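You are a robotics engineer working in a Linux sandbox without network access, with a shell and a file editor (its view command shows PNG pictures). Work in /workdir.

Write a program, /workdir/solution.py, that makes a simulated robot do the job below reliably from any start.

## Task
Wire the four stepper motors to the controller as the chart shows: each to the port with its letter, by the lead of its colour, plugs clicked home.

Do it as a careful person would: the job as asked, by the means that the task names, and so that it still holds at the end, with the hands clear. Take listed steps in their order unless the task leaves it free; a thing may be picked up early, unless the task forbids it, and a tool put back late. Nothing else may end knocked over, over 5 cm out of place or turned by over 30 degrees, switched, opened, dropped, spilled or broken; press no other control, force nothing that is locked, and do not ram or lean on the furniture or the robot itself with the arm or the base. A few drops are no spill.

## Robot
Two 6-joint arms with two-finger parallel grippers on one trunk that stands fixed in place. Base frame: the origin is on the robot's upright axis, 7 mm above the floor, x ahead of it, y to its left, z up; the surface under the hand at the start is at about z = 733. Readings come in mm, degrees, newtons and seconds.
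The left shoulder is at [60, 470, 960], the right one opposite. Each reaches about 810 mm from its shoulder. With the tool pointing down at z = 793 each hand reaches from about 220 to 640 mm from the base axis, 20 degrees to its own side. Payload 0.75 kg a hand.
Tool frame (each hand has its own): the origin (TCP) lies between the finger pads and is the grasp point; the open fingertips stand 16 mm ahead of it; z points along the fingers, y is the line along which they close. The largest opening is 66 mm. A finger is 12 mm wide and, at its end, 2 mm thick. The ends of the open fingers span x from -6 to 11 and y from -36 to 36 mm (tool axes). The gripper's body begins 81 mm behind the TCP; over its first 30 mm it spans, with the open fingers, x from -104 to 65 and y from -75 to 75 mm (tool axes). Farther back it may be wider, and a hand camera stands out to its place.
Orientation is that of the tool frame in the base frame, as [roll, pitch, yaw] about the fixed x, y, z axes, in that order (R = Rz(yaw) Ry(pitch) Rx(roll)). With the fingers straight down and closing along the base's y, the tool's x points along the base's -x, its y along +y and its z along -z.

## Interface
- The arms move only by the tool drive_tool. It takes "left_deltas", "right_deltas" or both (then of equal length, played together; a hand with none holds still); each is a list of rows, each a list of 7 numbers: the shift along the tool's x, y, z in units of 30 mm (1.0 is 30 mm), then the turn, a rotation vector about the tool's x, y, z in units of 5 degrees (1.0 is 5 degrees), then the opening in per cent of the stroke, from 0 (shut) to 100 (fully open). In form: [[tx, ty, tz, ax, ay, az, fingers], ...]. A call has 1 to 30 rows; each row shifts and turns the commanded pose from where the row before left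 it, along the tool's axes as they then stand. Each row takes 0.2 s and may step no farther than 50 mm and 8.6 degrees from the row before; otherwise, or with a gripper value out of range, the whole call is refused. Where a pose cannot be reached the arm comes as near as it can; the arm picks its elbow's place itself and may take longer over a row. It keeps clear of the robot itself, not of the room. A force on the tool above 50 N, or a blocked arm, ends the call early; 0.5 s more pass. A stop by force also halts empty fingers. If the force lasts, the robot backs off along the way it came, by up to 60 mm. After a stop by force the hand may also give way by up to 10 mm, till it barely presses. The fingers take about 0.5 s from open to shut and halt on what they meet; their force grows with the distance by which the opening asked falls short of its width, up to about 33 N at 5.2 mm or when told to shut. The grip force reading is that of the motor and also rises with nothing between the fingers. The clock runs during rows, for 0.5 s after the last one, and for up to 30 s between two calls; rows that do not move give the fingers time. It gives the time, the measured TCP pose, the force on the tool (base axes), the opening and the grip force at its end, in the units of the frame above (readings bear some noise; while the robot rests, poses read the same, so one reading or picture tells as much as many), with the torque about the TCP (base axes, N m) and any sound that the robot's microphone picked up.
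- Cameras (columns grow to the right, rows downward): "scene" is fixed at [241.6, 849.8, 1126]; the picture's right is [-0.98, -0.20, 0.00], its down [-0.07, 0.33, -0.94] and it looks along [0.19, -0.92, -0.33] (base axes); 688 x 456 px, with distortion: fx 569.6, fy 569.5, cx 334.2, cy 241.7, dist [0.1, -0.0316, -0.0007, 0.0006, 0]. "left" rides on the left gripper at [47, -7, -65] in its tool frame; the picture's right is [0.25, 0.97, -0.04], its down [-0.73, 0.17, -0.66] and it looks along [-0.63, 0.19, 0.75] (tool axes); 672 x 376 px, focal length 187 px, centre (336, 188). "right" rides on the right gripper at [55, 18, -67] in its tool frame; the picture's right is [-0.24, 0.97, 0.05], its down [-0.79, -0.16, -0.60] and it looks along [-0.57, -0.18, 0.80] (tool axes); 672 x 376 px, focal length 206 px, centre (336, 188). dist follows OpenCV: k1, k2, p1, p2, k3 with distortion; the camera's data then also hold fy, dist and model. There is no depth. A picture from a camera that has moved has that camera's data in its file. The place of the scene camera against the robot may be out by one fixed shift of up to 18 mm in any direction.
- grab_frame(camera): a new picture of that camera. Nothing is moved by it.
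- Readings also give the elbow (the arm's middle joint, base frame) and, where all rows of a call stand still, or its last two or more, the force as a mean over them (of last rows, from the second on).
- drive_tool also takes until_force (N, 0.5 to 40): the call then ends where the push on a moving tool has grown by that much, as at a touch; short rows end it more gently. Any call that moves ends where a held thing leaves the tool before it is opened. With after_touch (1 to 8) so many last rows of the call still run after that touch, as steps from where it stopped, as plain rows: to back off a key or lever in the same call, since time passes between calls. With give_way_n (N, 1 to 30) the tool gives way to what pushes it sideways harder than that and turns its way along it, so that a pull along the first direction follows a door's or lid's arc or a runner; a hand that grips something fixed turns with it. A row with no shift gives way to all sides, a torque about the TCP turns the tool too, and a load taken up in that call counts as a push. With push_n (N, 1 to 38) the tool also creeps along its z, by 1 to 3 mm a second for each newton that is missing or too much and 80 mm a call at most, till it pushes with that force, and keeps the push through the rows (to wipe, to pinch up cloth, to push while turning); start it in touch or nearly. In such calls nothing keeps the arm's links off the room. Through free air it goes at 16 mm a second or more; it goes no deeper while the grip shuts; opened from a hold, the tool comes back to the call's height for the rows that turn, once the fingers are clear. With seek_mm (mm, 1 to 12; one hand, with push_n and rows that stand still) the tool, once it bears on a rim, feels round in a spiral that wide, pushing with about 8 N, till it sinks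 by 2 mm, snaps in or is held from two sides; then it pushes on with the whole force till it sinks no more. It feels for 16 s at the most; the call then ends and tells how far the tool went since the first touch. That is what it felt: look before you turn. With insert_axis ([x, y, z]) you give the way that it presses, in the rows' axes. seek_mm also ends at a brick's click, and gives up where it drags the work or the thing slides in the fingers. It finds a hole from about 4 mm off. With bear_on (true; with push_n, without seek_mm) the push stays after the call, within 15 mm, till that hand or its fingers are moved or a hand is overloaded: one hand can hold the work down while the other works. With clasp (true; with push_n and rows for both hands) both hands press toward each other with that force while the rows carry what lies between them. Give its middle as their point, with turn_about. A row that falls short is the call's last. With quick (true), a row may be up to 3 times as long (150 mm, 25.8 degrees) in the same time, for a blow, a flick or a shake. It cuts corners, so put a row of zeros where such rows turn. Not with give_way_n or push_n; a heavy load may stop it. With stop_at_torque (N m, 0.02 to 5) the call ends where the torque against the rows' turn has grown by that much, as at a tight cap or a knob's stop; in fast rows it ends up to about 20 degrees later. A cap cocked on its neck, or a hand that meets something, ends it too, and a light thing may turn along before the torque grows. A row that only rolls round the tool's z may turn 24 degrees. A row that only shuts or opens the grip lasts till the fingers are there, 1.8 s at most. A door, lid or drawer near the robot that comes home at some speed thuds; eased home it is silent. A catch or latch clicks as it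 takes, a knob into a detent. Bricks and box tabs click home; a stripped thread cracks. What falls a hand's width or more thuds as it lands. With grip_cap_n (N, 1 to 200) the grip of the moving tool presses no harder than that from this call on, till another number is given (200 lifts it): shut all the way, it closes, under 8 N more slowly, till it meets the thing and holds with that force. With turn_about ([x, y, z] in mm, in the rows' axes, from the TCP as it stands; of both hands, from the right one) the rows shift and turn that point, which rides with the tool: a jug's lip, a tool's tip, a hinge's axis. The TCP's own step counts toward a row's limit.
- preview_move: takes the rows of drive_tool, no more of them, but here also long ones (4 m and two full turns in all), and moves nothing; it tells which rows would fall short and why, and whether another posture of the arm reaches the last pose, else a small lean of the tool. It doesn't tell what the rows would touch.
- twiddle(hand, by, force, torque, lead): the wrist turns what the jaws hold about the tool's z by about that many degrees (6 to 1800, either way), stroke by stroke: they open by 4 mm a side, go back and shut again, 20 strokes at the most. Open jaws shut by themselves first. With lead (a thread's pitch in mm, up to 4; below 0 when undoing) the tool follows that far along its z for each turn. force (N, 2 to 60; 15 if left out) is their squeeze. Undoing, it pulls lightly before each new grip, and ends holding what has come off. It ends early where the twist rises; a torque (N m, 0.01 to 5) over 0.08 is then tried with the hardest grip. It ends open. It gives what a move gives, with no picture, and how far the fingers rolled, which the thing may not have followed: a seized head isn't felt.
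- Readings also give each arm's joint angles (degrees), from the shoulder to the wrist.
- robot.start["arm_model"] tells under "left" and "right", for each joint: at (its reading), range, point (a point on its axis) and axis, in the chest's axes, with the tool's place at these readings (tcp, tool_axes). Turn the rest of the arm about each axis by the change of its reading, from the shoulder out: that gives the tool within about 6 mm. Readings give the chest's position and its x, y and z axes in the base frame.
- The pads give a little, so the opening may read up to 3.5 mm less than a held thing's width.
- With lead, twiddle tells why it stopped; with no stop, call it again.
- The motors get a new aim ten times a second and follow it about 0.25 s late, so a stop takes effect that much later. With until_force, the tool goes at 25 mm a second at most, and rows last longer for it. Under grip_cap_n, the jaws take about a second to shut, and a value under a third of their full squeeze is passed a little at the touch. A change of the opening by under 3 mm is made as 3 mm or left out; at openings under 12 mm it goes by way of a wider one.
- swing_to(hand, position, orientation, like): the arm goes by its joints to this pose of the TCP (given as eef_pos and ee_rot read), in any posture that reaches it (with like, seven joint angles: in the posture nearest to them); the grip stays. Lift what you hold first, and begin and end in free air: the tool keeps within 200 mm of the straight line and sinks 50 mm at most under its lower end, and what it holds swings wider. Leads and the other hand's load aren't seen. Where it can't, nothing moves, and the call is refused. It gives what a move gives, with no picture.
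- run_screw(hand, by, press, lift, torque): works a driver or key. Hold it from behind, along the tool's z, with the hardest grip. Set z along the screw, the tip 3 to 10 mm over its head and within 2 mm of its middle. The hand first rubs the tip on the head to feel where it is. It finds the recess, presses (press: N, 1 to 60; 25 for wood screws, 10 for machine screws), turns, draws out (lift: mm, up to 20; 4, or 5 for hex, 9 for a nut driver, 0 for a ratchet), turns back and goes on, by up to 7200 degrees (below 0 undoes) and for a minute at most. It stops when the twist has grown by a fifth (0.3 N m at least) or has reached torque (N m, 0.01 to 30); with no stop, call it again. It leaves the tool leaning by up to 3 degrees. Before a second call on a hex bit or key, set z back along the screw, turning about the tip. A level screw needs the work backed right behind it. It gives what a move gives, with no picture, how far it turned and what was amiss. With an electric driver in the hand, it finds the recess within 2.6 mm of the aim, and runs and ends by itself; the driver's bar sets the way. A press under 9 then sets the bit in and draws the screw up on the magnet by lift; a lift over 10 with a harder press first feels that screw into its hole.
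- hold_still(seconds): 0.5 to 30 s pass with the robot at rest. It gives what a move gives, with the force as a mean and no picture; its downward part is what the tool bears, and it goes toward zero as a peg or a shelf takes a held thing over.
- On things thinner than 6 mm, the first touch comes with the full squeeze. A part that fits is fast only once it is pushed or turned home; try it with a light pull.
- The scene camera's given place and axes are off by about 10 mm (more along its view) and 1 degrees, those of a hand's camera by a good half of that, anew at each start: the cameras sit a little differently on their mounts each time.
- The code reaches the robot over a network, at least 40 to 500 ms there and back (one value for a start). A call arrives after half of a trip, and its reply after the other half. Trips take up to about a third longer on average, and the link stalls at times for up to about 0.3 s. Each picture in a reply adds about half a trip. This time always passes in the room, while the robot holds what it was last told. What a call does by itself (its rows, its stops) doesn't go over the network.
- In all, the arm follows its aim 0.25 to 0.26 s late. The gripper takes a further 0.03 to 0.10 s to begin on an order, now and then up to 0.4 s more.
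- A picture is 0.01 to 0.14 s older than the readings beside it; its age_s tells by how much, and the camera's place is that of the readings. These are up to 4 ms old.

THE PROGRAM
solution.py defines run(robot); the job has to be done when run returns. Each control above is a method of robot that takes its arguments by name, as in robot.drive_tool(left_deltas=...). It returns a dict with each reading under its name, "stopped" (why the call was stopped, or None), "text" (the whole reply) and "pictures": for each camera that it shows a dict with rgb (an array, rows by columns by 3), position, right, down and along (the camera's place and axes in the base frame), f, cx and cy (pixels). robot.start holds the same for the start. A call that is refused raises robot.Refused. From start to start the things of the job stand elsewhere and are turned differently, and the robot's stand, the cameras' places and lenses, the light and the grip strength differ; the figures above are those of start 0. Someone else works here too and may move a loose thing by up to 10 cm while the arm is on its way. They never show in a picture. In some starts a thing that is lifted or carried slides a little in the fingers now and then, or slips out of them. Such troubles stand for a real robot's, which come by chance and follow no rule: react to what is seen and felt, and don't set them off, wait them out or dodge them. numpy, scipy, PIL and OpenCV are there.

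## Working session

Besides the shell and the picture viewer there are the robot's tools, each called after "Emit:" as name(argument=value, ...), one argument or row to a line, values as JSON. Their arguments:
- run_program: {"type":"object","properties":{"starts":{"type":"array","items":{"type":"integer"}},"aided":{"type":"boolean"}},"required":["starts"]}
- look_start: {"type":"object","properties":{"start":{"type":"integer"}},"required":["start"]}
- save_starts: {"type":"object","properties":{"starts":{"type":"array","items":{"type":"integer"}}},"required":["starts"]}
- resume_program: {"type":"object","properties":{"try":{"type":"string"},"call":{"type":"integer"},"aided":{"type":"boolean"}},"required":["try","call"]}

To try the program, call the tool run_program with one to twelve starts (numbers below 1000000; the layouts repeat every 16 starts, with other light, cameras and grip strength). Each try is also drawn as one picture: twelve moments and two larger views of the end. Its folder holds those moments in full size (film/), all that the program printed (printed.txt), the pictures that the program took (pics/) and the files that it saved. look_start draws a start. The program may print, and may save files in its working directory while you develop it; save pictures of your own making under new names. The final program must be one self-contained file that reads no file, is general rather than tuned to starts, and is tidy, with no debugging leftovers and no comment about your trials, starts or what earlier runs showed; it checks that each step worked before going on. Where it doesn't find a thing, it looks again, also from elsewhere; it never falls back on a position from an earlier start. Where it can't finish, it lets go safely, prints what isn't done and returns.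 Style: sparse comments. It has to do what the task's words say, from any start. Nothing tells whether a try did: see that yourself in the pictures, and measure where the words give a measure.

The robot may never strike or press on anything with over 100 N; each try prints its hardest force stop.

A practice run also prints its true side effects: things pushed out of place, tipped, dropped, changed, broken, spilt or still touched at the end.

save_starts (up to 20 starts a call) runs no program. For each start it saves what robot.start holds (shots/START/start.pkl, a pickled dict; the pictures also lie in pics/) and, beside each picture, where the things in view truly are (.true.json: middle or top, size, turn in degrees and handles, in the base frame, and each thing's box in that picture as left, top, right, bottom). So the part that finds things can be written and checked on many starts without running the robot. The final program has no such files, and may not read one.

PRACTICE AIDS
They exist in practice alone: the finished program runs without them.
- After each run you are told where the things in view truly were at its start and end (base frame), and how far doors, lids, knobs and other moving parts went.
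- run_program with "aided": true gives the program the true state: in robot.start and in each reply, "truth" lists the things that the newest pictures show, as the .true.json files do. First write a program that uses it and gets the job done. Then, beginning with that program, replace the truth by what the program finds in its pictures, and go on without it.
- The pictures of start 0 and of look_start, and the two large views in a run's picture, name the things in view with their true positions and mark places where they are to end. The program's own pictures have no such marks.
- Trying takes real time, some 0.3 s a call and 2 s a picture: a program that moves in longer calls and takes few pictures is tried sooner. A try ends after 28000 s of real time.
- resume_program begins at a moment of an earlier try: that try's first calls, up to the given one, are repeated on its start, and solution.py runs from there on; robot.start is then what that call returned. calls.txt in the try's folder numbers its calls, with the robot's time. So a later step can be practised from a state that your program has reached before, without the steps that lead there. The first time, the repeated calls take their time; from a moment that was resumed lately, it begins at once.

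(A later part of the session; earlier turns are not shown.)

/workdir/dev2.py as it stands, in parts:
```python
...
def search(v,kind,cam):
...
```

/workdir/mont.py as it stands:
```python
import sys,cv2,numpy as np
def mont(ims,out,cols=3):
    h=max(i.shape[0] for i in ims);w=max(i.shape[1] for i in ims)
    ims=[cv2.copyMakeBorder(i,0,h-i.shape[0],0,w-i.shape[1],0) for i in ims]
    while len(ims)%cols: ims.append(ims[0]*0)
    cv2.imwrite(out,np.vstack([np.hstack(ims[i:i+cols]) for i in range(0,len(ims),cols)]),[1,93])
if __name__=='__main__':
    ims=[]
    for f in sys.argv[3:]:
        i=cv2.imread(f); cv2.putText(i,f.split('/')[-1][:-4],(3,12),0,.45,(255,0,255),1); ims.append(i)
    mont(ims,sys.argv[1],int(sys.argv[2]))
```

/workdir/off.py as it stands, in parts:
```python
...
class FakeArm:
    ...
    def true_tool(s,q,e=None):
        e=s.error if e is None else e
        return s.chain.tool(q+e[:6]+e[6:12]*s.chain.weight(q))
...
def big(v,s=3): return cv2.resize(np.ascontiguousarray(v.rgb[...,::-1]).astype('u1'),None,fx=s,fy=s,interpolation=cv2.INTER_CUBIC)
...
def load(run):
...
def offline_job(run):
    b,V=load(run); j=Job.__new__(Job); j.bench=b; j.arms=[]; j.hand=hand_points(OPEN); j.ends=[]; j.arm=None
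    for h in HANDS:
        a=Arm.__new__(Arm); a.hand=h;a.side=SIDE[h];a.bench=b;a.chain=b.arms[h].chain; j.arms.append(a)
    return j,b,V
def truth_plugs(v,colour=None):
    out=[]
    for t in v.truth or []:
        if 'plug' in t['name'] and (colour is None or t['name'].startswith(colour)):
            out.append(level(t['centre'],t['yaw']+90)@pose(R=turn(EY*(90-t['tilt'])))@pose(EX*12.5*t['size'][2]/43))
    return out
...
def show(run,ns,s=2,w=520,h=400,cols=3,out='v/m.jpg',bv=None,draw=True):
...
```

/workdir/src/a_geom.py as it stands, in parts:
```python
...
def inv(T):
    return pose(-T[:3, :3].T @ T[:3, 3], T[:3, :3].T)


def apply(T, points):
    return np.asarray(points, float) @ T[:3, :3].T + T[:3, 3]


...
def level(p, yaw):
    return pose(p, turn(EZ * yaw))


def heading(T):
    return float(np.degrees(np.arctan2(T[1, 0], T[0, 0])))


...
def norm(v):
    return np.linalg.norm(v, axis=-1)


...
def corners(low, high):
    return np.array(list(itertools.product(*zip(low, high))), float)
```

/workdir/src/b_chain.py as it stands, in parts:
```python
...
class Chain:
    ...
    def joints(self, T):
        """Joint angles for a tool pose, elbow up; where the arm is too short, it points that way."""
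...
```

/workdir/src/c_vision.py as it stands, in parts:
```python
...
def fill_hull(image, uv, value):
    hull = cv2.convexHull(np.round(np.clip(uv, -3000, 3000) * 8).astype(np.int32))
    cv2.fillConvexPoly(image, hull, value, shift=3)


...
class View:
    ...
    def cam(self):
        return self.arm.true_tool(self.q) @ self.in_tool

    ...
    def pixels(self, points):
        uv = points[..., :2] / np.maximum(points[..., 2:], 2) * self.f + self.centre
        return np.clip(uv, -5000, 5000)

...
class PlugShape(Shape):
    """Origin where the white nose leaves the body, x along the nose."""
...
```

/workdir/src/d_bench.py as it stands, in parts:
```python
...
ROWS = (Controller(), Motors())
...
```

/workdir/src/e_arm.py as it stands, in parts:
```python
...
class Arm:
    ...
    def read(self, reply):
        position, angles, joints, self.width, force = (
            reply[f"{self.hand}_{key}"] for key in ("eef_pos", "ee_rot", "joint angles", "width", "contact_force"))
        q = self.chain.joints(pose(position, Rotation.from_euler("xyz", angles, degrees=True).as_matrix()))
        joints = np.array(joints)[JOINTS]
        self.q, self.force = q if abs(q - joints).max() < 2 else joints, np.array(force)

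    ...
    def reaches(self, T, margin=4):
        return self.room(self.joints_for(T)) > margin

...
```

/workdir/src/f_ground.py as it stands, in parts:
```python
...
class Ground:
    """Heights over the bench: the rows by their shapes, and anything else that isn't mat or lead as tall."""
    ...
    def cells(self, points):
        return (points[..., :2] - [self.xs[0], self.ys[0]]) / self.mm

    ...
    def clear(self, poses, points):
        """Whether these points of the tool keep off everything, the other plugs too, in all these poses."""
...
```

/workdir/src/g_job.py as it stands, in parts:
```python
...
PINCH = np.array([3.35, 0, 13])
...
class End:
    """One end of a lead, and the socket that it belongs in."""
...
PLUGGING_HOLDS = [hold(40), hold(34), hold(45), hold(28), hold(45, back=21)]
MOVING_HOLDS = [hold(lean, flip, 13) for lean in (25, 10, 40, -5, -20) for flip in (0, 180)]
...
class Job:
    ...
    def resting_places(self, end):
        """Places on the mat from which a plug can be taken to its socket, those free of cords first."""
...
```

View /workdir/v/m.jpg

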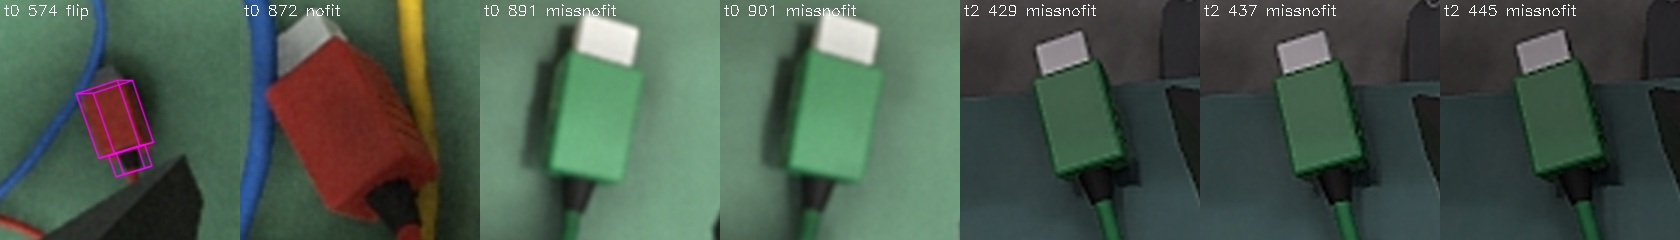

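```bash
cd /workdir && cat >> off.py <<'E'
import re
def job_at(run,n,jbv=None):
    j,b,V=jbv or offline_job(run); notes=open(run+'/notes.txt').read()
    if not hasattr(j,'ground'):
        ne=int(re.search(r'#(\d+) edges',notes)[1]); j.ground=Ground(b,[v for v in V if v.n<=ne and v.cam[2,2]<-.3])
    m=re.search(r'#%d WORK (\w+) lead to (\w) of the (\w+) \[(.*?)\] (\S+)'%n,notes); c,l,rn=m[1],m[2],m[3]
    j.view=[v for v in V if v.n<=n][-1]
    e=End(c,ROWS[rn=='motors'],l,('XYZE','ZXEY')[rn=='motors'].index(l)); e.place=level([float(x) for x in m[4].split()],float(m[5]))
    j.ground.plugs=[P for P in truth_plugs(j.view) if norm(P[:3,3]-e.place[:3,3])>12]
    return j,b,V,e
def draw_ground(j,e,extra=()):
    g=j.ground; im=cv2.applyColorMap(np.uint8(np.clip(g.heights+20+10*(g.inland>0),0,170)*1.5),cv2.COLORMAP_VIRIDIS); im=cv2.resize(im,None,fx=3,fy=3,interpolation=cv2.INTER_NEAREST)
    for P,c in [(P,(255,255,255)) for P in g.plugs]+[(e.place,(0,0,255))]+[(P,(0,255,255)) for P in extra]:
        for box in PlugShape.solids: fill_hull(im,g.cells(apply(P,corners(*box)))*3+1,c)
    return np.ascontiguousarray(im.transpose(1,0,2)[::-1,::-1][:570])
E
cat > t15.py <<'E'
from off import *
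run=sys.argv[1]; jbv=offline_job(run); ims=[]
for n in map(int,sys.argv[2:]):
    j,b,V,e=job_at(run,n,jbv); print(n,e,e.place[:3,3],heading(e.place))
    for arm in j.arms:
        print(' ',arm.hand,'plug',[(int(arm.reaches(e.place@inv(H))),int(j.ground.clear([e.place@inv(H)],j.hand))) for H in PLUGGING_HOLDS],'move',[(int(arm.reaches(e.place@inv(H))),int(j.ground.clear([e.place@inv(H)],j.hand))) for H in MOVING_HOLDS])
    R=list(itertools.islice(j.resting_places(e),12)); print('  rest',[(P[:2,3].round().tolist(),round(heading(P))) for P in R])
    ims.append(draw_ground(j,e,R[:1]))
cv2.imwrite('v/m.jpg',np.vstack(ims[:2]))
E
python3 t15.py runs/016_start2 84 290 309 324 338; cp v/m.jpg v/b.jpg;  python3 t15.py runs/016_start0 63 78 96 866 964
```

```text
84 red lead to X of the controller [431.74 137.11 750.48] 39.5
  left plug [(1, 0), (1, 0), (1, 0), (1, 0), (1, 0)] move [(1, 0), (1, 1), (1, 1), (1, 1), (1, 0), (1, 1), (1, 1), (1, 1), (1, 1), (1, 1)]
  right plug [(1, 0), (1, 0), (1, 0), (0, 0), (1, 0)] move [(0, 0), (0, 1), (0, 1), (0, 1), (1, 0), (0, 1), (0, 1), (0, 1), (0, 1), (0, 1)]
  rest [([438.0, 86.0], -5), ([438.0, 86.0], 30), ([438.0, 86.0], -40), ([447.0, 186.0], -5), ([447.0, 186.0], 30), ([433.0, 36.0], -5), ([433.0, 36.0], 30), ([433.0, 36.0], -40), ([452.0, 236.0], -5), ([452.0, 236.0], 30), ([472.0, 133.0], -5), ([472.0, 133.0], 30)]
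290 blue lead to E of the controller [399.38 170.23 750.48] 67.86
  left plug [(1, 0), (1, 0), (1, 0), (1, 0), (1, 0)] move [(1, 0), (1, 0), (1, 0), (1, 0), (1, 0), (1, 0), (1, 0), (1, 0), (1, 0), (1, 0)]
  right plug [(1, 0), (0, 0), (1, 0), (0, 0), (1, 0)] move [(0, 0), (0, 0), (0, 0), (0, 0), (1, 0), (0, 0), (0, 0), (0, 0), (0, 0), (0, 0)]
  rest [([435.0, 58.0], -5), ([435.0, 58.0], 30), ([435.0, 58.0], -40), ([440.0, 108.0], 30), ([391.0, 12.0], -5), ([391.0, 12.0], 30), ([391.0, 12.0], -40), ([386.0, -37.0], -5), ([386.0, -37.0], 30), ([386.0, -37.0], -40), ([395.0, 62.0], -5), ([395.0, 62.0], 30)]
309 blue lead to E of the controller [359.7   86.01 750.48] 73.85
  left plug [(0, 0), (1, 0), (0, 0), (1, 0), (0, 1)] move [(1, 0), (1, 0), (1, 0), (1, 0), (0, 0), (1, 0), (1, 0), (1, 0), (1, 0), (1, 0)]
  right plug [(1, 0), (1, 0), (1, 0), (1, 0), (1, 1)] move [(1, 0), (0, 0), (1, 0), (0, 0), (1, 0), (0, 0), (0, 0), (0, 0), (0, 0), (1, 0)]
  rest [([391.0, 12.0], -5), ([391.0, 12.0], 30), ([391.0, 12.0], -40), ([386.0, -37.0], -5), ([386.0, -37.0], 30), ([386.0, -37.0], -40), ([381.0, -87.0], -5), ([381.0, -87.0], 30), ([381.0, -87.0], -40), ([470.0, 105.0], -5), ([470.0, 105.0], 30), ([346.0, -34.0], 30)]
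324 blue lead to E of the controller [310.44  93.62 750.48] 74.9
  left plug [(1, 0), (1, 0), (1, 0), (1, 0), (0, 0)] move [(1, 0), (1, 0), (1, 0), (1, 0), (1, 0), (1, 0), (1, 0), (1, 0), (1, 0), (1, 0)]
  right plug [(0, 0), (1, 0), (0, 0), (1, 0), (0, 0)] move [(1, 0), (0, 0), (1, 0), (0, 0), (0, 0), (0, 0), (0, 0), (1, 0), (0, 0), (1, 0)]
  rest [([435.0, 58.0], -5), ([435.0, 58.0], 30), ([435.0, 58.0], -40), ([440.0, 108.0], -5), ([440.0, 108.0], 30), ([440.0, 108.0], -40), ([391.0, 12.0], -5), ([391.0, 12.0], 30), ([391.0, 12.0], -40), ([386.0, -37.0], -5), ([386.0, -37.0], 30), ([386.0, -37.0], -40)]
338 blue lead to E of the controller [394.68  84.42 750.48] 64.51
  left plug [(0, 0), (1, 0), (0, 0), (1, 0), (0, 0)] move [(1, 0), (1, 0), (1, 0), (1, 0), (0, 0), (1, 0), (1, 0), (1, 0), (1, 0), (1, 0)]
  right plug [(0, 0), (1, 0), (0, 0), (1, 0), (0, 0)] move [(1, 0), (0, 0), (0, 0), (0, 0), (1, 0), (0, 0), (0, 0), (0, 0), (0, 0), (1, 0)]
  rest [([386.0, -37.0], 30), ([381.0, -87.0], -5), ([381.0, -87.0], 30), ([381.0, -87.0], -40), ([342.0, -84.0], -5), ([342.0, -84.0], 30), ([342.0, -84.0], -40), ([360.0, 116.0], -5), ([360.0, 116.0], 30), ([360.0, 116.0], -40), ([316.0, 69.0], -40), ([320.0, 119.0], 30)]
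63 blue lead to E of the controller [478.03 388.12 740.38] 104.39000000000001
  left plug [(1, 0), (1, 0), (1, 0), (1, 0), (1, 0)] move [(1, 0), (1, 0), (1, 0), (1, 0), (1, 0), (1, 0), (1, 0), (1, 0), (1, 0), (1, 0)]
  right plug [(0, 0), (0, 0), (0, 0), (0, 0), (0, 0)] move [(0, 0), (0, 0), (0, 0), (0, 0), (0, 0), (0, 0), (0, 0), (0, 0), (0, 0), (0, 0)]
  rest [([433.0, 169.0], 4), ([433.0, 169.0], 39), ([433.0, 169.0], -31), ([436.0, 119.0], 4), ([436.0, 119.0], 39), ([436.0, 119.0], -31), ([429.0, 219.0], 4), ([429.0, 219.0], 39), ([429.0, 219.0], -31), ([440.0, 69.0], 4), ([440.0, 69.0], 39), ([440.0, 69.0], -31)]
78 blue lead to E of the controller [415.47 344.23 740.38] 110.28
  left plug [(1, 0), (1, 0), (1, 0), (1, 0), (1, 0)] move [(1, 0), (1, 0), (1, 0), (1, 0), (1, 0), (1, 0), (1, 0), (1, 0), (1, 0), (1, 0)]
  right plug [(0, 0), (0, 0), (0, 0), (0, 0), (0, 0)] move [(0, 0), (0, 0), (0, 0), (0, 0), (0, 0), (0, 0), (0, 0), (0, 0), (0, 0), (0, 0)]
  rest [([433.0, 169.0], 4), ([433.0, 169.0], 39), ([433.0, 169.0], -31), ([436.0, 119.0], 4), ([436.0, 119.0], 39), ([436.0, 119.0], -31), ([440.0, 69.0], 4), ([440.0, 69.0], 39), ([440.0, 69.0], -31), ([393.0, 166.0], 4), ([393.0, 166.0], 39), ([393.0, 166.0], -31)]
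96 blue lead to E of the controller [361.28 306.81 740.38] 121.97999999999999
  left plug [(1, 0), (1, 0), (1, 0), (1, 0), (1, 0)] move [(1, 0), (1, 0), (1, 0), (1, 0), (1, 0), (1, 0), (1, 0), (1, 0), (1, 0), (1, 0)]
  right plug [(0, 0), (0, 0), (0, 0), (0, 0), (0, 0)] move [(0, 0), (0, 0), (0, 0), (0, 0), (0, 0), (0, 0), (0, 0), (0, 0), (0, 0), (0, 0)]
  rest [([436.0, 119.0], 4), ([436.0, 119.0], 39), ([436.0, 119.0], -31), ([429.0, 219.0], 4), ([429.0, 219.0], 39), ([429.0, 219.0], -31), ([440.0, 69.0], 4), ([440.0, 69.0], 39), ([440.0, 69.0], -31), ([425.0, 269.0], 4), ([425.0, 269.0], 39), ([396.0, 116.0], 4)]
866 green lead to Z of the motors [419.04 -45.75 740.38] -54.32
  left plug [(0, 1), (0, 1), (0, 1), (0, 1), (0, 1)] move [(0, 1), (0, 0), (0, 1), (0, 0), (0, 1), (0, 0), (0, 1), (0, 1), (0, 0), (1, 1)]
  right plug [(0, 1), (0, 1), (0, 1), (0, 1), (0, 1)] move [(0, 1), (1, 0), (1, 1), (1, 0), (0, 1), (1, 0), (1, 1), (1, 1), (1, 0), (1, 1)]
  rest [([433.0, 153.0], 4), ([433.0, 153.0], 39), ([433.0, 153.0], -31), ([401.0, 50.0], 4), ([401.0, 50.0], 39), ([401.0, 50.0], -31), ([405.0, 0.0], 4), ([397.0, 100.0], 4), ([397.0, 100.0], 39), ([397.0, 100.0], -31), ([408.0, -50.0], 4), ([408.0, -50.0], -31)]
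964 red lead to X of the motors [427.26 -92.99 740.38] -22.83
  left plug [(1, 0), (1, 0), (1, 0), (1, 0), (1, 0)] move [(1, 0), (0, 0), (0, 0), (0, 0), (1, 0), (0, 0), (0, 0), (0, 0), (0, 0), (0, 0)]
  right plug [(1, 0), (1, 0), (1, 0), (1, 0), (1, 0)] move [(1, 0), (1, 0), (1, 0), (1, 0), (1, 0), (0, 0), (1, 0), (1, 0), (1, 0), (1, 0)]
  rest [([402.0, 35.0], 4), ([402.0, 35.0], 39), ([402.0, 35.0], -31), ([398.0, 85.0], 4), ([398.0, 85.0], 39), ([398.0, 85.0], -31), ([366.0, -18.0], 4), ([366.0, -18.0], 39), ([366.0, -18.0], -31), ([370.0, -68.0], 4), ([370.0, -68.0], 39), ([370.0, -68.0], -31)]
```

View /workdir/v/m.jpg

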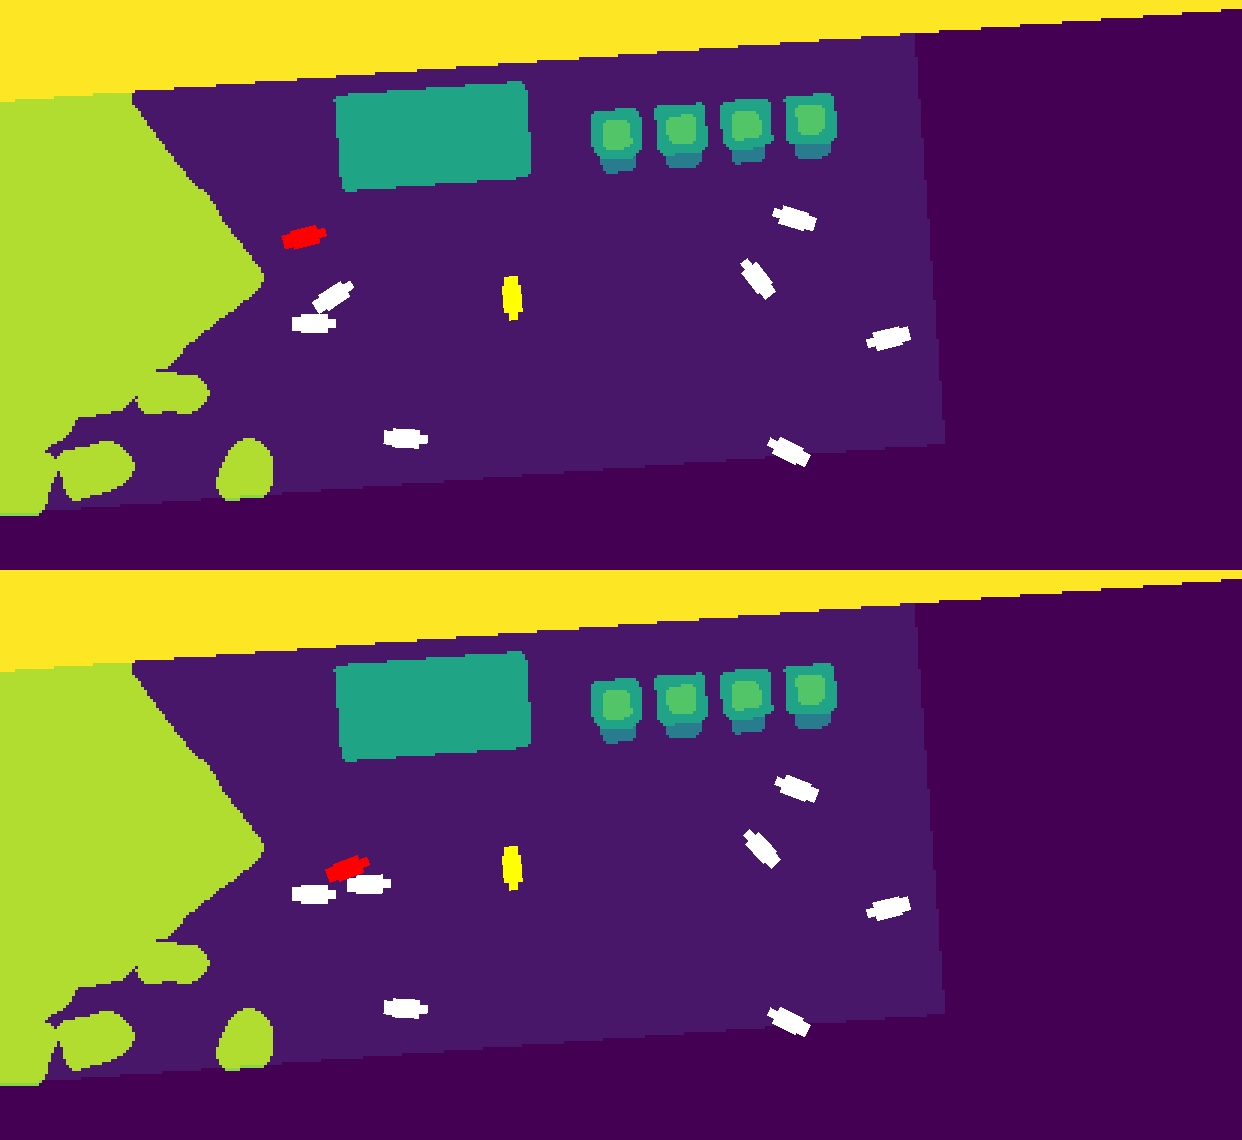

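```bash
cd /workdir && cat > t16.py <<'E'
from off import *
run=sys.argv[1]; j,b,V,e=job_at(run,int(sys.argv[2])); g=j.ground
notes=open(run+'/notes.txt').read(); ne=int(re.search(r'#(\d+) edges',notes)[1]); vs=[v for v in V if v.n<=ne and v.cam[2,2]<-.3]
ims=[]
for v in vs[-4:]:
    im=big(v,1); f=np.uint8(np.dstack([v['flat']*v['clear']*200+55*v['clear']]*3)); ims.append(np.hstack([im,f])); print(v.n,v.cam[:3,3])
cv2.imwrite('v/m.jpg',np.vstack(ims))
E
python3 t16.py runs/016_start0 63
```

```text
55 [345.3 106.7 991.3]
57 [475.62 275.41 992.38]
59 [324.97 306.51 996.17]
61 [332.88 418.61 992.36]
```

View /workdir/v/m.jpg

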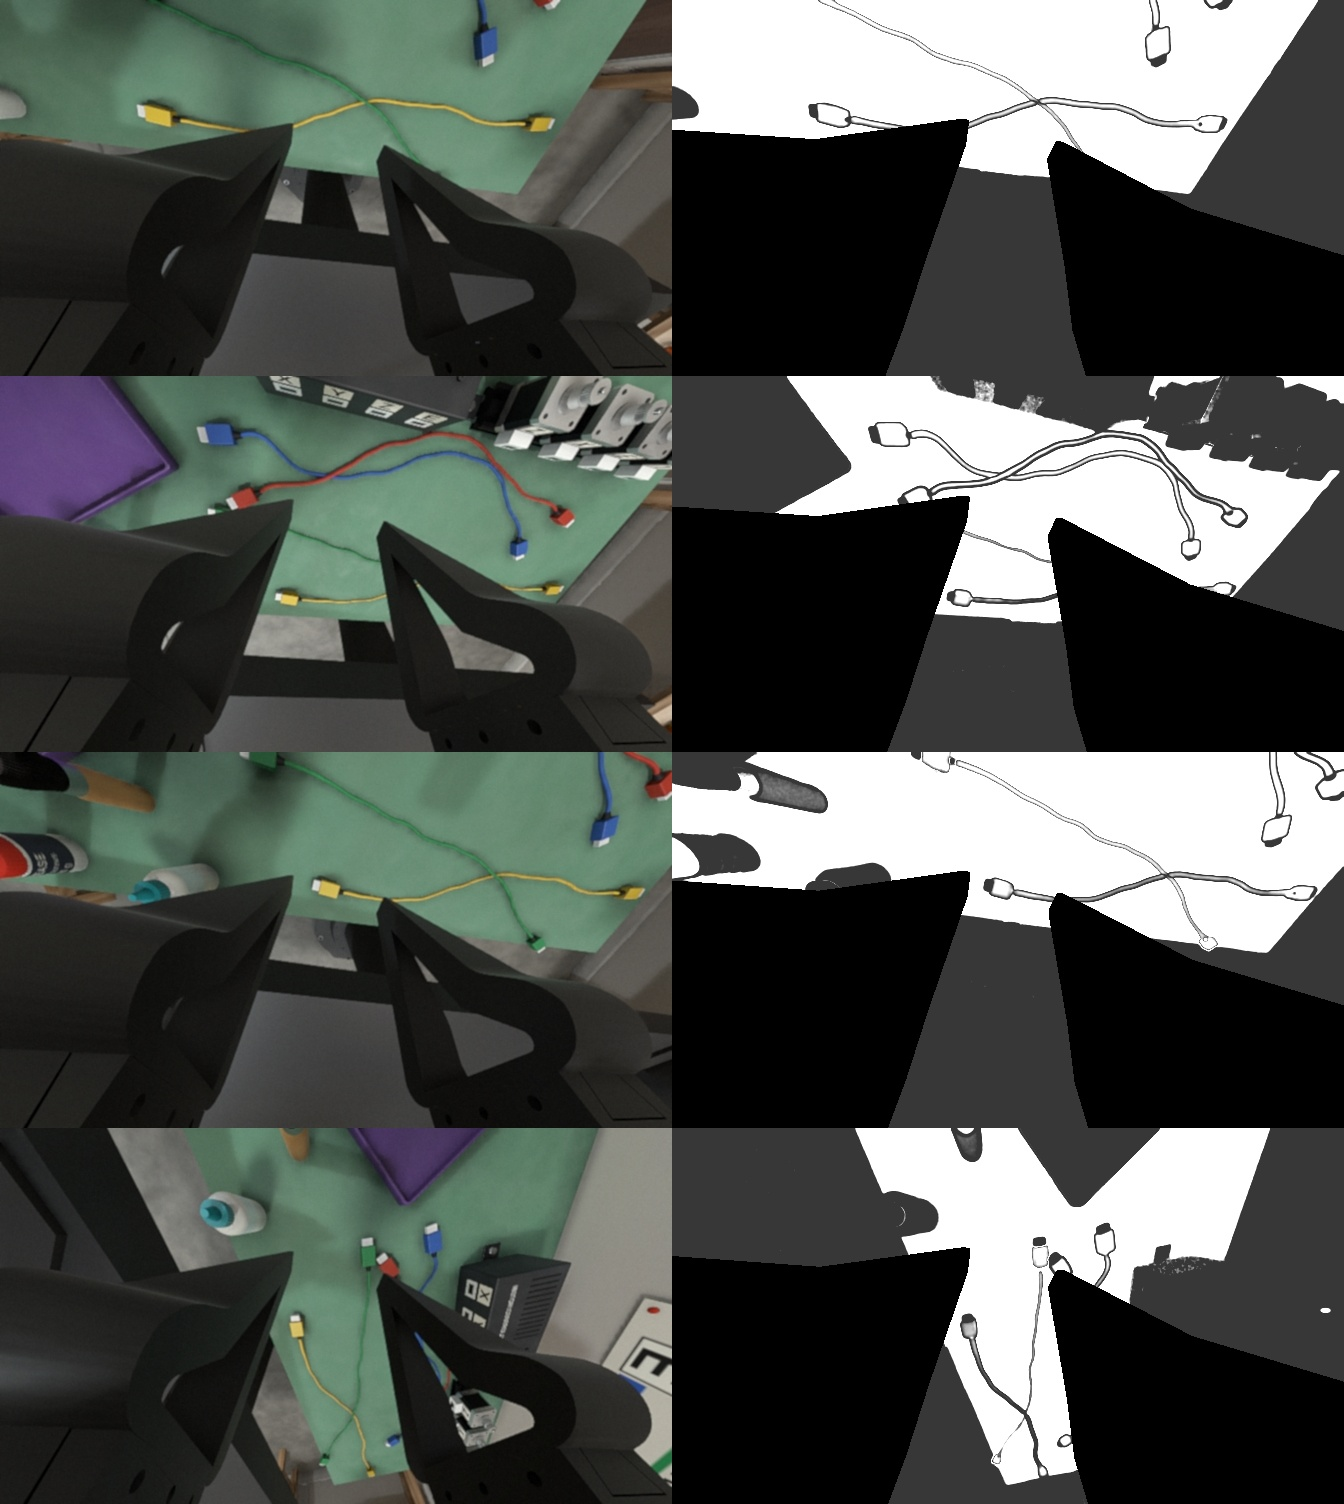

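```bash
cd /workdir && python3 -c "
from off import *
bv=load('runs/016_start0'); ns=[v.n for v in bv[1]]
pick=[]
for n in (124,378,953,992):
    i=ns.index(n); pick+=ns[i-1:i+2]
show('runs/016_start0',pick,s=2,w=480,h=330,bv=bv,draw=False)
for m in bv[0].log['moves']:
    if m['n'] in (122,123,125,376,377,379,951,952,954,990,991,993):
        p=apply(bv[0].arms[m['hand']].true_tool(m['q']),PINCH); t=min(m['truth'],key=lambda t:norm(t['centre']-p)); print(m['n'],p,m['width'],t)
"
```

```text
122 [378.85 250.32 740.33] 27.2 {'name': 'blue motor plug', 'centre': [375.0, 257.0, 740.0], 'size': [18.0, 14.0, 42.0], 'yaw': 26.0, 'tilt': 87, 'foot_top_z': [732.0, 748.0]}
123 [377.16 249.23 740.05] 17.6 {'name': 'blue motor plug', 'centre': [373.0, 258.0, 741.0], 'size': [18.0, 14.0, 42.0], 'yaw': 18.0, 'tilt': 88, 'foot_top_z': [733.0, 749.0]}
125 [385.8  239.45 782.8 ] 17.6 {'name': 'blue motor plug', 'centre': [381.0, 248.0, 783.0], 'size': [18.0, 14.0, 42.0], 'yaw': 19.0, 'tilt': 88, 'foot_top_z': [775.0, 791.0]}
376 [ 460.21 -100.95  740.27] 26.6 {'name': 'red motor plug', 'centre': [459.0, -105.0, 743.0], 'size': [18.0, 14.0, 42.0], 'yaw': -124.0, 'tilt': 79, 'foot_top_z': [731.0, 756.0]}
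377 [ 460.33 -100.69  740.21] 17.9 {'name': 'red motor plug', 'centre': [460.0, -105.0, 743.0], 'size': [18.0, 14.0, 42.0], 'yaw': -124.0, 'tilt': 79, 'foot_top_z': [731.0, 755.0]}
379 [443.93 -95.89 781.77] 17.9 {'name': 'red motor plug', 'centre': [444.0, -100.0, 785.0], 'size': [18.0, 14.0, 42.0], 'yaw': -123.0, 'tilt': 78, 'foot_top_z': [773.0, 797.0]}
951 [464.75 -32.51 740.97] 26.6 {'name': 'red motor plug', 'centre': [462.0, -40.0, 745.0], 'size': [18.0, 14.0, 42.0], 'yaw': -122.0, 'tilt': 65, 'foot_top_z': [729.0, 761.0]}
952 [465.99 -31.59 741.45] 16.6 {'name': 'red motor plug', 'centre': [466.0, -36.0, 745.0], 'size': [18.0, 14.0, 42.0], 'yaw': -124.0, 'tilt': 64, 'foot_top_z': [730.0, 761.0]}
954 [446.9  -29.88 775.85] 16.6 {'name': 'red motor plug', 'centre': [447.0, -34.0, 780.0], 'size': [18.0, 14.0, 42.0], 'yaw': -123.0, 'tilt': 64, 'foot_top_z': [764.0, 796.0]}
990 [318.48 -53.22 739.43] 27.2 {'name': 'red motor plug', 'centre': [316.0, -57.0, 743.0], 'size': [18.0, 14.0, 42.0], 'yaw': -149.0, 'tilt': 76, 'foot_top_z': [731.0, 755.0]}
991 [318.1  -53.13 739.47] 17.0 {'name': 'red motor plug', 'centre': [317.0, -56.0, 743.0], 'size': [18.0, 14.0, 42.0], 'yaw': -149.0, 'tilt': 76, 'foot_top_z': [731.0, 755.0]}
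993 [308.85 -39.67 782.55] 17.0 {'name': 'red motor plug', 'centre': [308.0, -43.0, 786.0], 'size': [18.0, 14.0, 42.0], 'yaw': -147.0, 'tilt': 76, 'foot_top_z': [774.0, 798.0]}
```

View /workdir/v/m.jpg

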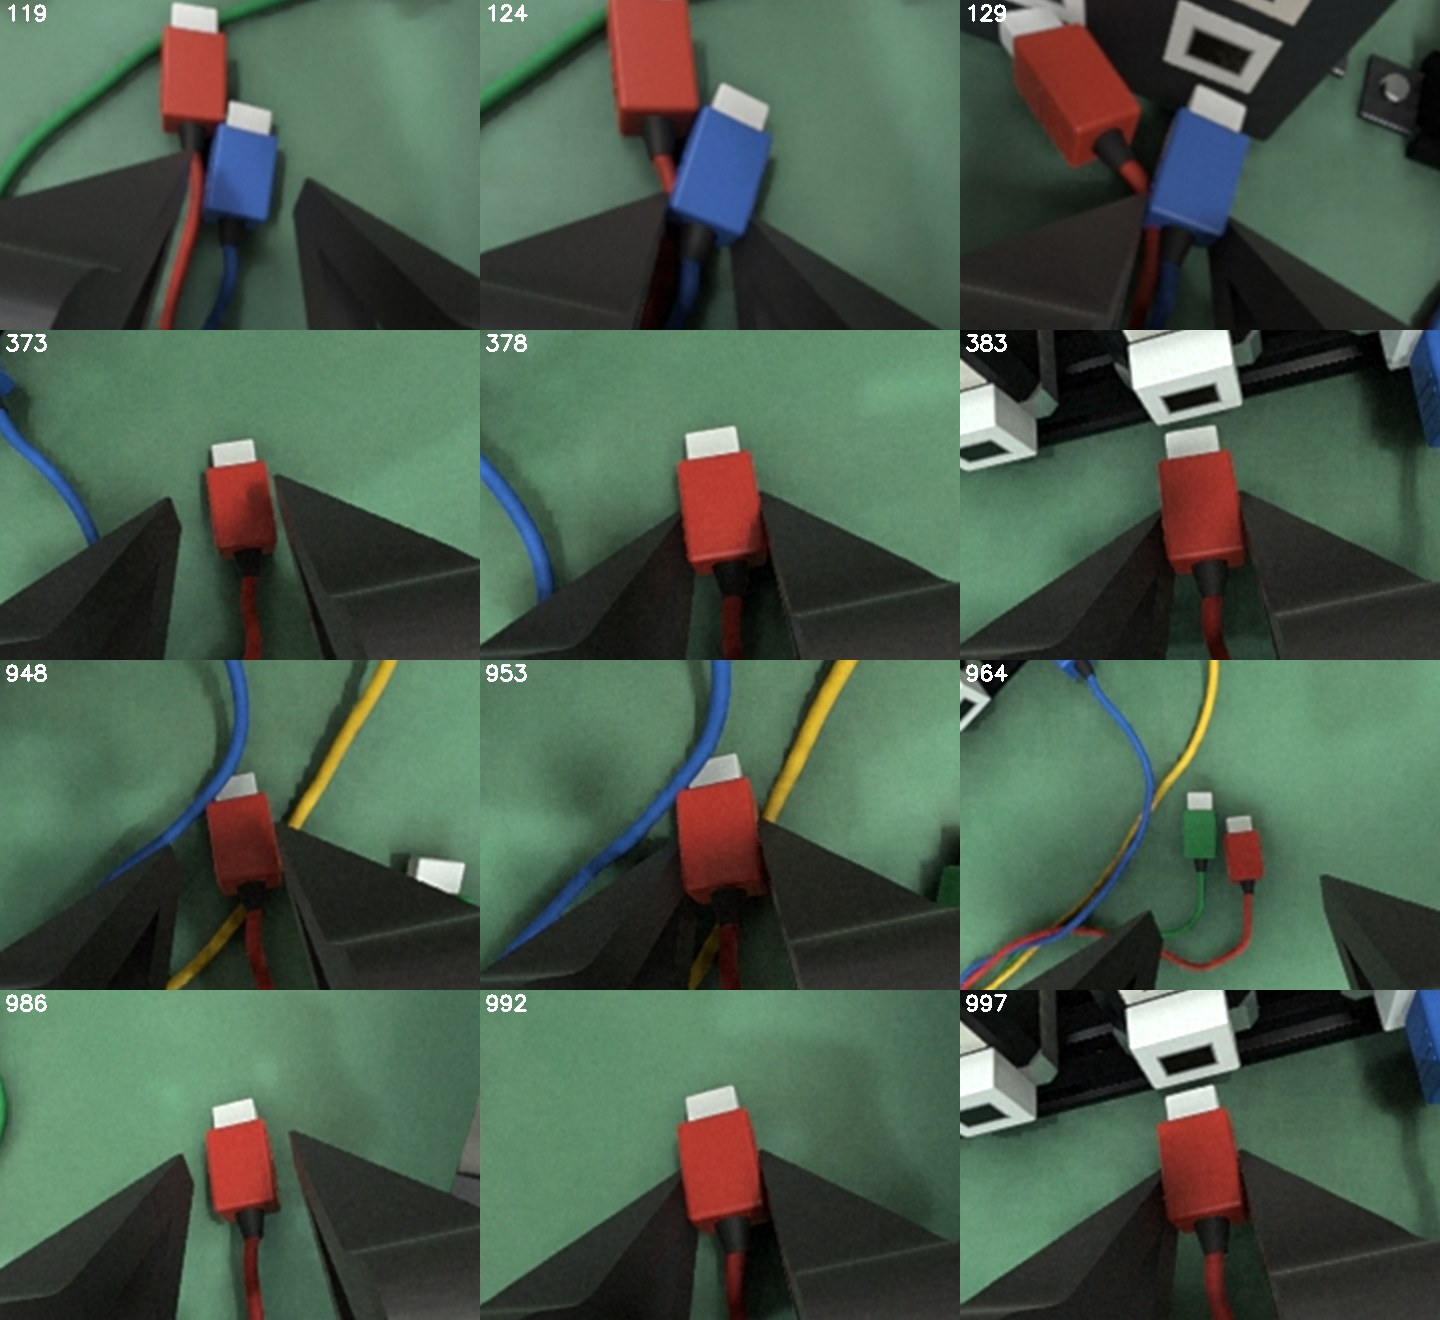

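```bash
cd /workdir && cat > t17.py <<'E'
from off import *
run=sys.argv[1]; b,V=load(run); M=b.log['moves']
for r in sys.argv[2:]:
    a,z=map(int,r.split('-')); prev=None
    for m in M:
        if a-1<=m['n']<=z:
            arm=b.arms[m['hand']]; c=arm.chain.joints(m['aim'])
            if prev: print(m['n'],'p',apply(arm.true_tool(m['q']),PINCH).round(1),'dcmd',c-prev[0],'dq',m['q']-prev[1],'lag',c-m['q'])
            prev=c,m['q']; last=m
    print(last['lag'].T)
E
python3 t17.py runs/016_start0 226-232 352-357 1018-1026 588-596
```

```text
227 p [ 439.1 -171.9  763.8] dcmd [-2.23  1.44  1.55 -0.92 -3.11  0.61] dq [-1.69  1.71  0.98 -0.75 -2.93  0.3 ] lag [-0.29  0.45  1.06 -0.69 -0.26  0.53]
229 p [ 438.  -173.3  757.6] dcmd [-0.    0.69  0.01 -0.08 -0.37  0.51] dq [ 0.03  0.43  0.56 -0.21 -0.79  0.55] lag [-0.32  0.7   0.51 -0.56  0.16  0.49]
230 p [ 439.7 -171.8  748. ] dcmd [-0.01  1.44 -1.76 -0.1  -0.63  0.62] dq [-0.02  1.44 -0.88 -0.19 -0.65  0.79] lag [-0.31  0.7  -0.37 -0.47  0.17  0.32]
231 p [ 440.5 -171.   740.3] dcmd [-0.02  1.15 -0.37 -0.   -0.63  0.47] dq [-0.01  1.14 -0.66 -0.1  -0.46  0.44] lag [-0.32  0.71 -0.08 -0.37  0.    0.36]
232 p [ 439.4 -171.7  740.1] dcmd [0. 0. 0. 0. 0. 0.] dq [ 0.01  0.22 -0.3   0.19  0.59 -0.06] lag [-0.34  0.49  0.22 -0.56 -0.59  0.42]
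[[-0.01 -0.11  0.03 -0.5   0.23  0.14]
 [ 0.3   0.73  0.62  0.09  0.26  0.32]]
354 p [ 519.6 -124.1  756.5] dcmd [-0.16  0.45  0.24 -0.   -0.7  -0.54] dq [-0.17  0.29  0.45  0.09 -0.98 -0.54] lag [-0.6   0.5   0.39 -0.67  0.1  -0.37]
355 p [ 521.6 -122.5  746.9] dcmd [-0.01  1.17 -1.47  0.14 -1.   -0.25] dq [-0.02  1.14 -0.25  0.25 -1.41 -0.4 ] lag [-0.58  0.54 -0.83 -0.79  0.51 -0.21]
356 p [ 522.7 -122.1  739.7] dcmd [-0.    0.96  0.   -0.03 -0.87 -0.17] dq [ 0.    0.88 -0.29  0.   -0.75 -0.2 ] lag [-0.59  0.62 -0.54 -0.83  0.39 -0.18]
357 p [ 522.4 -122.3  739.7] dcmd [0. 0. 0. 0. 0. 0.] dq [-0.02  0.03 -0.06  0.03  0.15 -0.13] lag [-0.57  0.59 -0.48 -0.86  0.24 -0.05]
[[-0.31 -0.16 -0.25 -0.62  0.29  0.07]
 [ 0.28  0.62  0.7   0.06  0.31  0.41]]
1018 p [509.   -6.3 760.7] dcmd [ 1.45 -0.    0.    0.71 -0.2  -0.87] dq [ 1.01 -0.14  0.21  0.29 -0.24 -0.3 ] lag [ 0.48 -1.35  0.85  0.08  0.   -0.24]
1019 p [522.6  -6.1 761.4] dcmd [-1.67  3.01 -3.89  1.28 -0.19 -2.69] dq [-1.22  1.39 -3.33  1.9  -0.15 -3.39] lag [ 0.04  0.26  0.29 -0.54 -0.04  0.45]
1021 p [525.3  -4.6 760. ] dcmd [-0.34 -0.    0.85 -1.08 -1.21 -0.68] dq [-0.33  0.21 -0.06 -0.65 -1.14 -0.88] lag [ 0.03  0.05  1.19 -0.96 -0.1   0.65]
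1022 p [527.5  -2.8 761.1] dcmd [-0.16  0.28 -1.38  0.15 -0.04 -0.  ] dq [-0.03  0.41 -0.87 -0.13  0.17 -0.07] lag [-0.1  -0.08  0.68 -0.68 -0.31  0.72]
1023 p [528.   -4.  759.1] dcmd [-0.2  -1.48 -0.    0.92 -0.1  -0.82] dq [-0.23  0.03 -0.02  0.79 -0.31 -0.62] lag [-0.06 -1.6   0.7  -0.56 -0.1   0.51]
1024 p [530.7  -2.3 763.7] dcmd [-0.15 -0.   -0.8  -0.43  0.   -0.3 ] dq [-0.06  0.01 -0.71 -0.08  0.22 -0.46] lag [-0.15 -1.61  0.61 -0.92 -0.32  0.67]
1025 p [532.6  -2.2 762.8] dcmd [-0.13  1.99 -0.44  0.   -0.02 -0.38] dq [-0.13  0.32 -0.27 -0.57 -0.16 -0.23] lag [-0.16  0.07  0.45 -0.35 -0.19  0.52]
1026 p [533.4  -2.  762.1] dcmd [-1.85  0.19 -0.84  0.11  0.07 -0.48] dq [-0.11  0.27 -0.74  1.21  0.17 -0.78] lag [-1.9  -0.01  0.36 -1.46 -0.29  0.83]
[[ 0.24 -0.72  0.77 -0.54 -0.02  0.69]
 [ 0.28  0.84  0.41  0.25  0.11  0.37]]
588 p [ 530.4 -134.1  759.1] dcmd [-0.98  1.21 -2.64  2.62 -0.08 -3.8 ] dq [-0.87  1.37 -2.81  1.97  0.02 -2.63] lag [-0.42  0.24  0.36 -1.3  -0.4   0.53]
590 p [ 534.4 -133.3  760.5] dcmd [-0.26  0.32 -0.86  0.41 -0.   -0.82] dq [-0.27  0.23 -0.73  0.31 -0.08 -1.  ] lag [-0.42  0.33  0.22 -1.2  -0.32  0.71]
591 p [ 536.8 -133.6  760.1] dcmd [-0.18  0.21 -0.48  0.32  0.   -0.43] dq [-0.2   0.27 -0.44  0.05 -0.02 -0.11] lag [-0.4   0.26  0.19 -0.93 -0.3   0.39]
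592 p [ 538.7 -134.9  760.6] dcmd [-0.16  0.2  -0.48  0.46  0.41 -0.63] dq [-0.27 -0.01 -0.12  0.17 -0.11 -0.41] lag [-0.29  0.47 -0.18 -0.64  0.22  0.17]
593 p [ 540.1 -133.7  760.2] dcmd [-0.11  0.22 -0.49  0.45  0.17 -0.57] dq [-0.    0.37 -0.86  1.39  0.42 -1.2 ] lag [-0.4   0.31  0.19 -1.58 -0.04  0.8 ]
594 p [ 541.5 -133.2  760. ] dcmd [-0.12  0.17 -0.38  0.17 -0.35 -0.47] dq [-0.05  0.2  -0.26 -0.32 -0.07  0.14] lag [-0.48  0.29  0.07 -1.1  -0.32  0.18]
595 p [ 541.3 -132.3  759.6] dcmd [-1.29  0.12 -0.72  0.38  0.   -0.13] dq [-0.04  0.07 -0.29  1.21 -0.07 -0.65] lag [-1.72  0.34 -0.36 -1.92 -0.25  0.71]
596 p [ 541.4 -131.7  759.6] dcmd [-1.29 -0.09 -0.6   1.01 -0.01 -0.41] dq [-0.01  0.11 -0.47  1.42  0.24 -0.48] lag [-3.    0.14 -0.49 -2.34 -0.5   0.77]
[[-0.01 -0.35  0.54 -1.02 -0.04  0.58]
 [ 0.36  0.69  0.41  0.08  0.18  0.17]]
```

```bash
cd /workdir && cat >> off.py <<'E'
def full(run,ns,cols=2,out='v/m.jpg',bv=None,s=1):
    b,V=bv or load(run); ims=[]; notes=open(run+'/notes.txt').read()
    for v,l in zip(V,b.log['views']):
        if v.n in ns:
            im=big(v,s); cv2.putText(im,str(v.n),(5,360*s),0,.7,(255,255,255),2); ims.append(im)
            m=re.search(r'#%d drag \S+ \[(.*?)\] \[(.*?)\]'%v.n,notes)
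            if m:
                a,c=[tuple((v.pixels(apply(inv(v.cam),[float(x) for x in m[k].split()]))*s).astype(int).tolist()) for k in (1,2)]; cv2.arrowedLine(im,a,c,(255,0,255),1)
    while len(ims)%cols: ims.append(ims[0]*0)
    cv2.imwrite(out,np.vstack([np.hstack(ims[i:i+cols]) for i in range(0,len(ims),cols)]),[1,88])
E
python3 -c "
from off import *
full('runs/016_start2',[63,84,290,309,324,338])"
```

```text
(no output)
```

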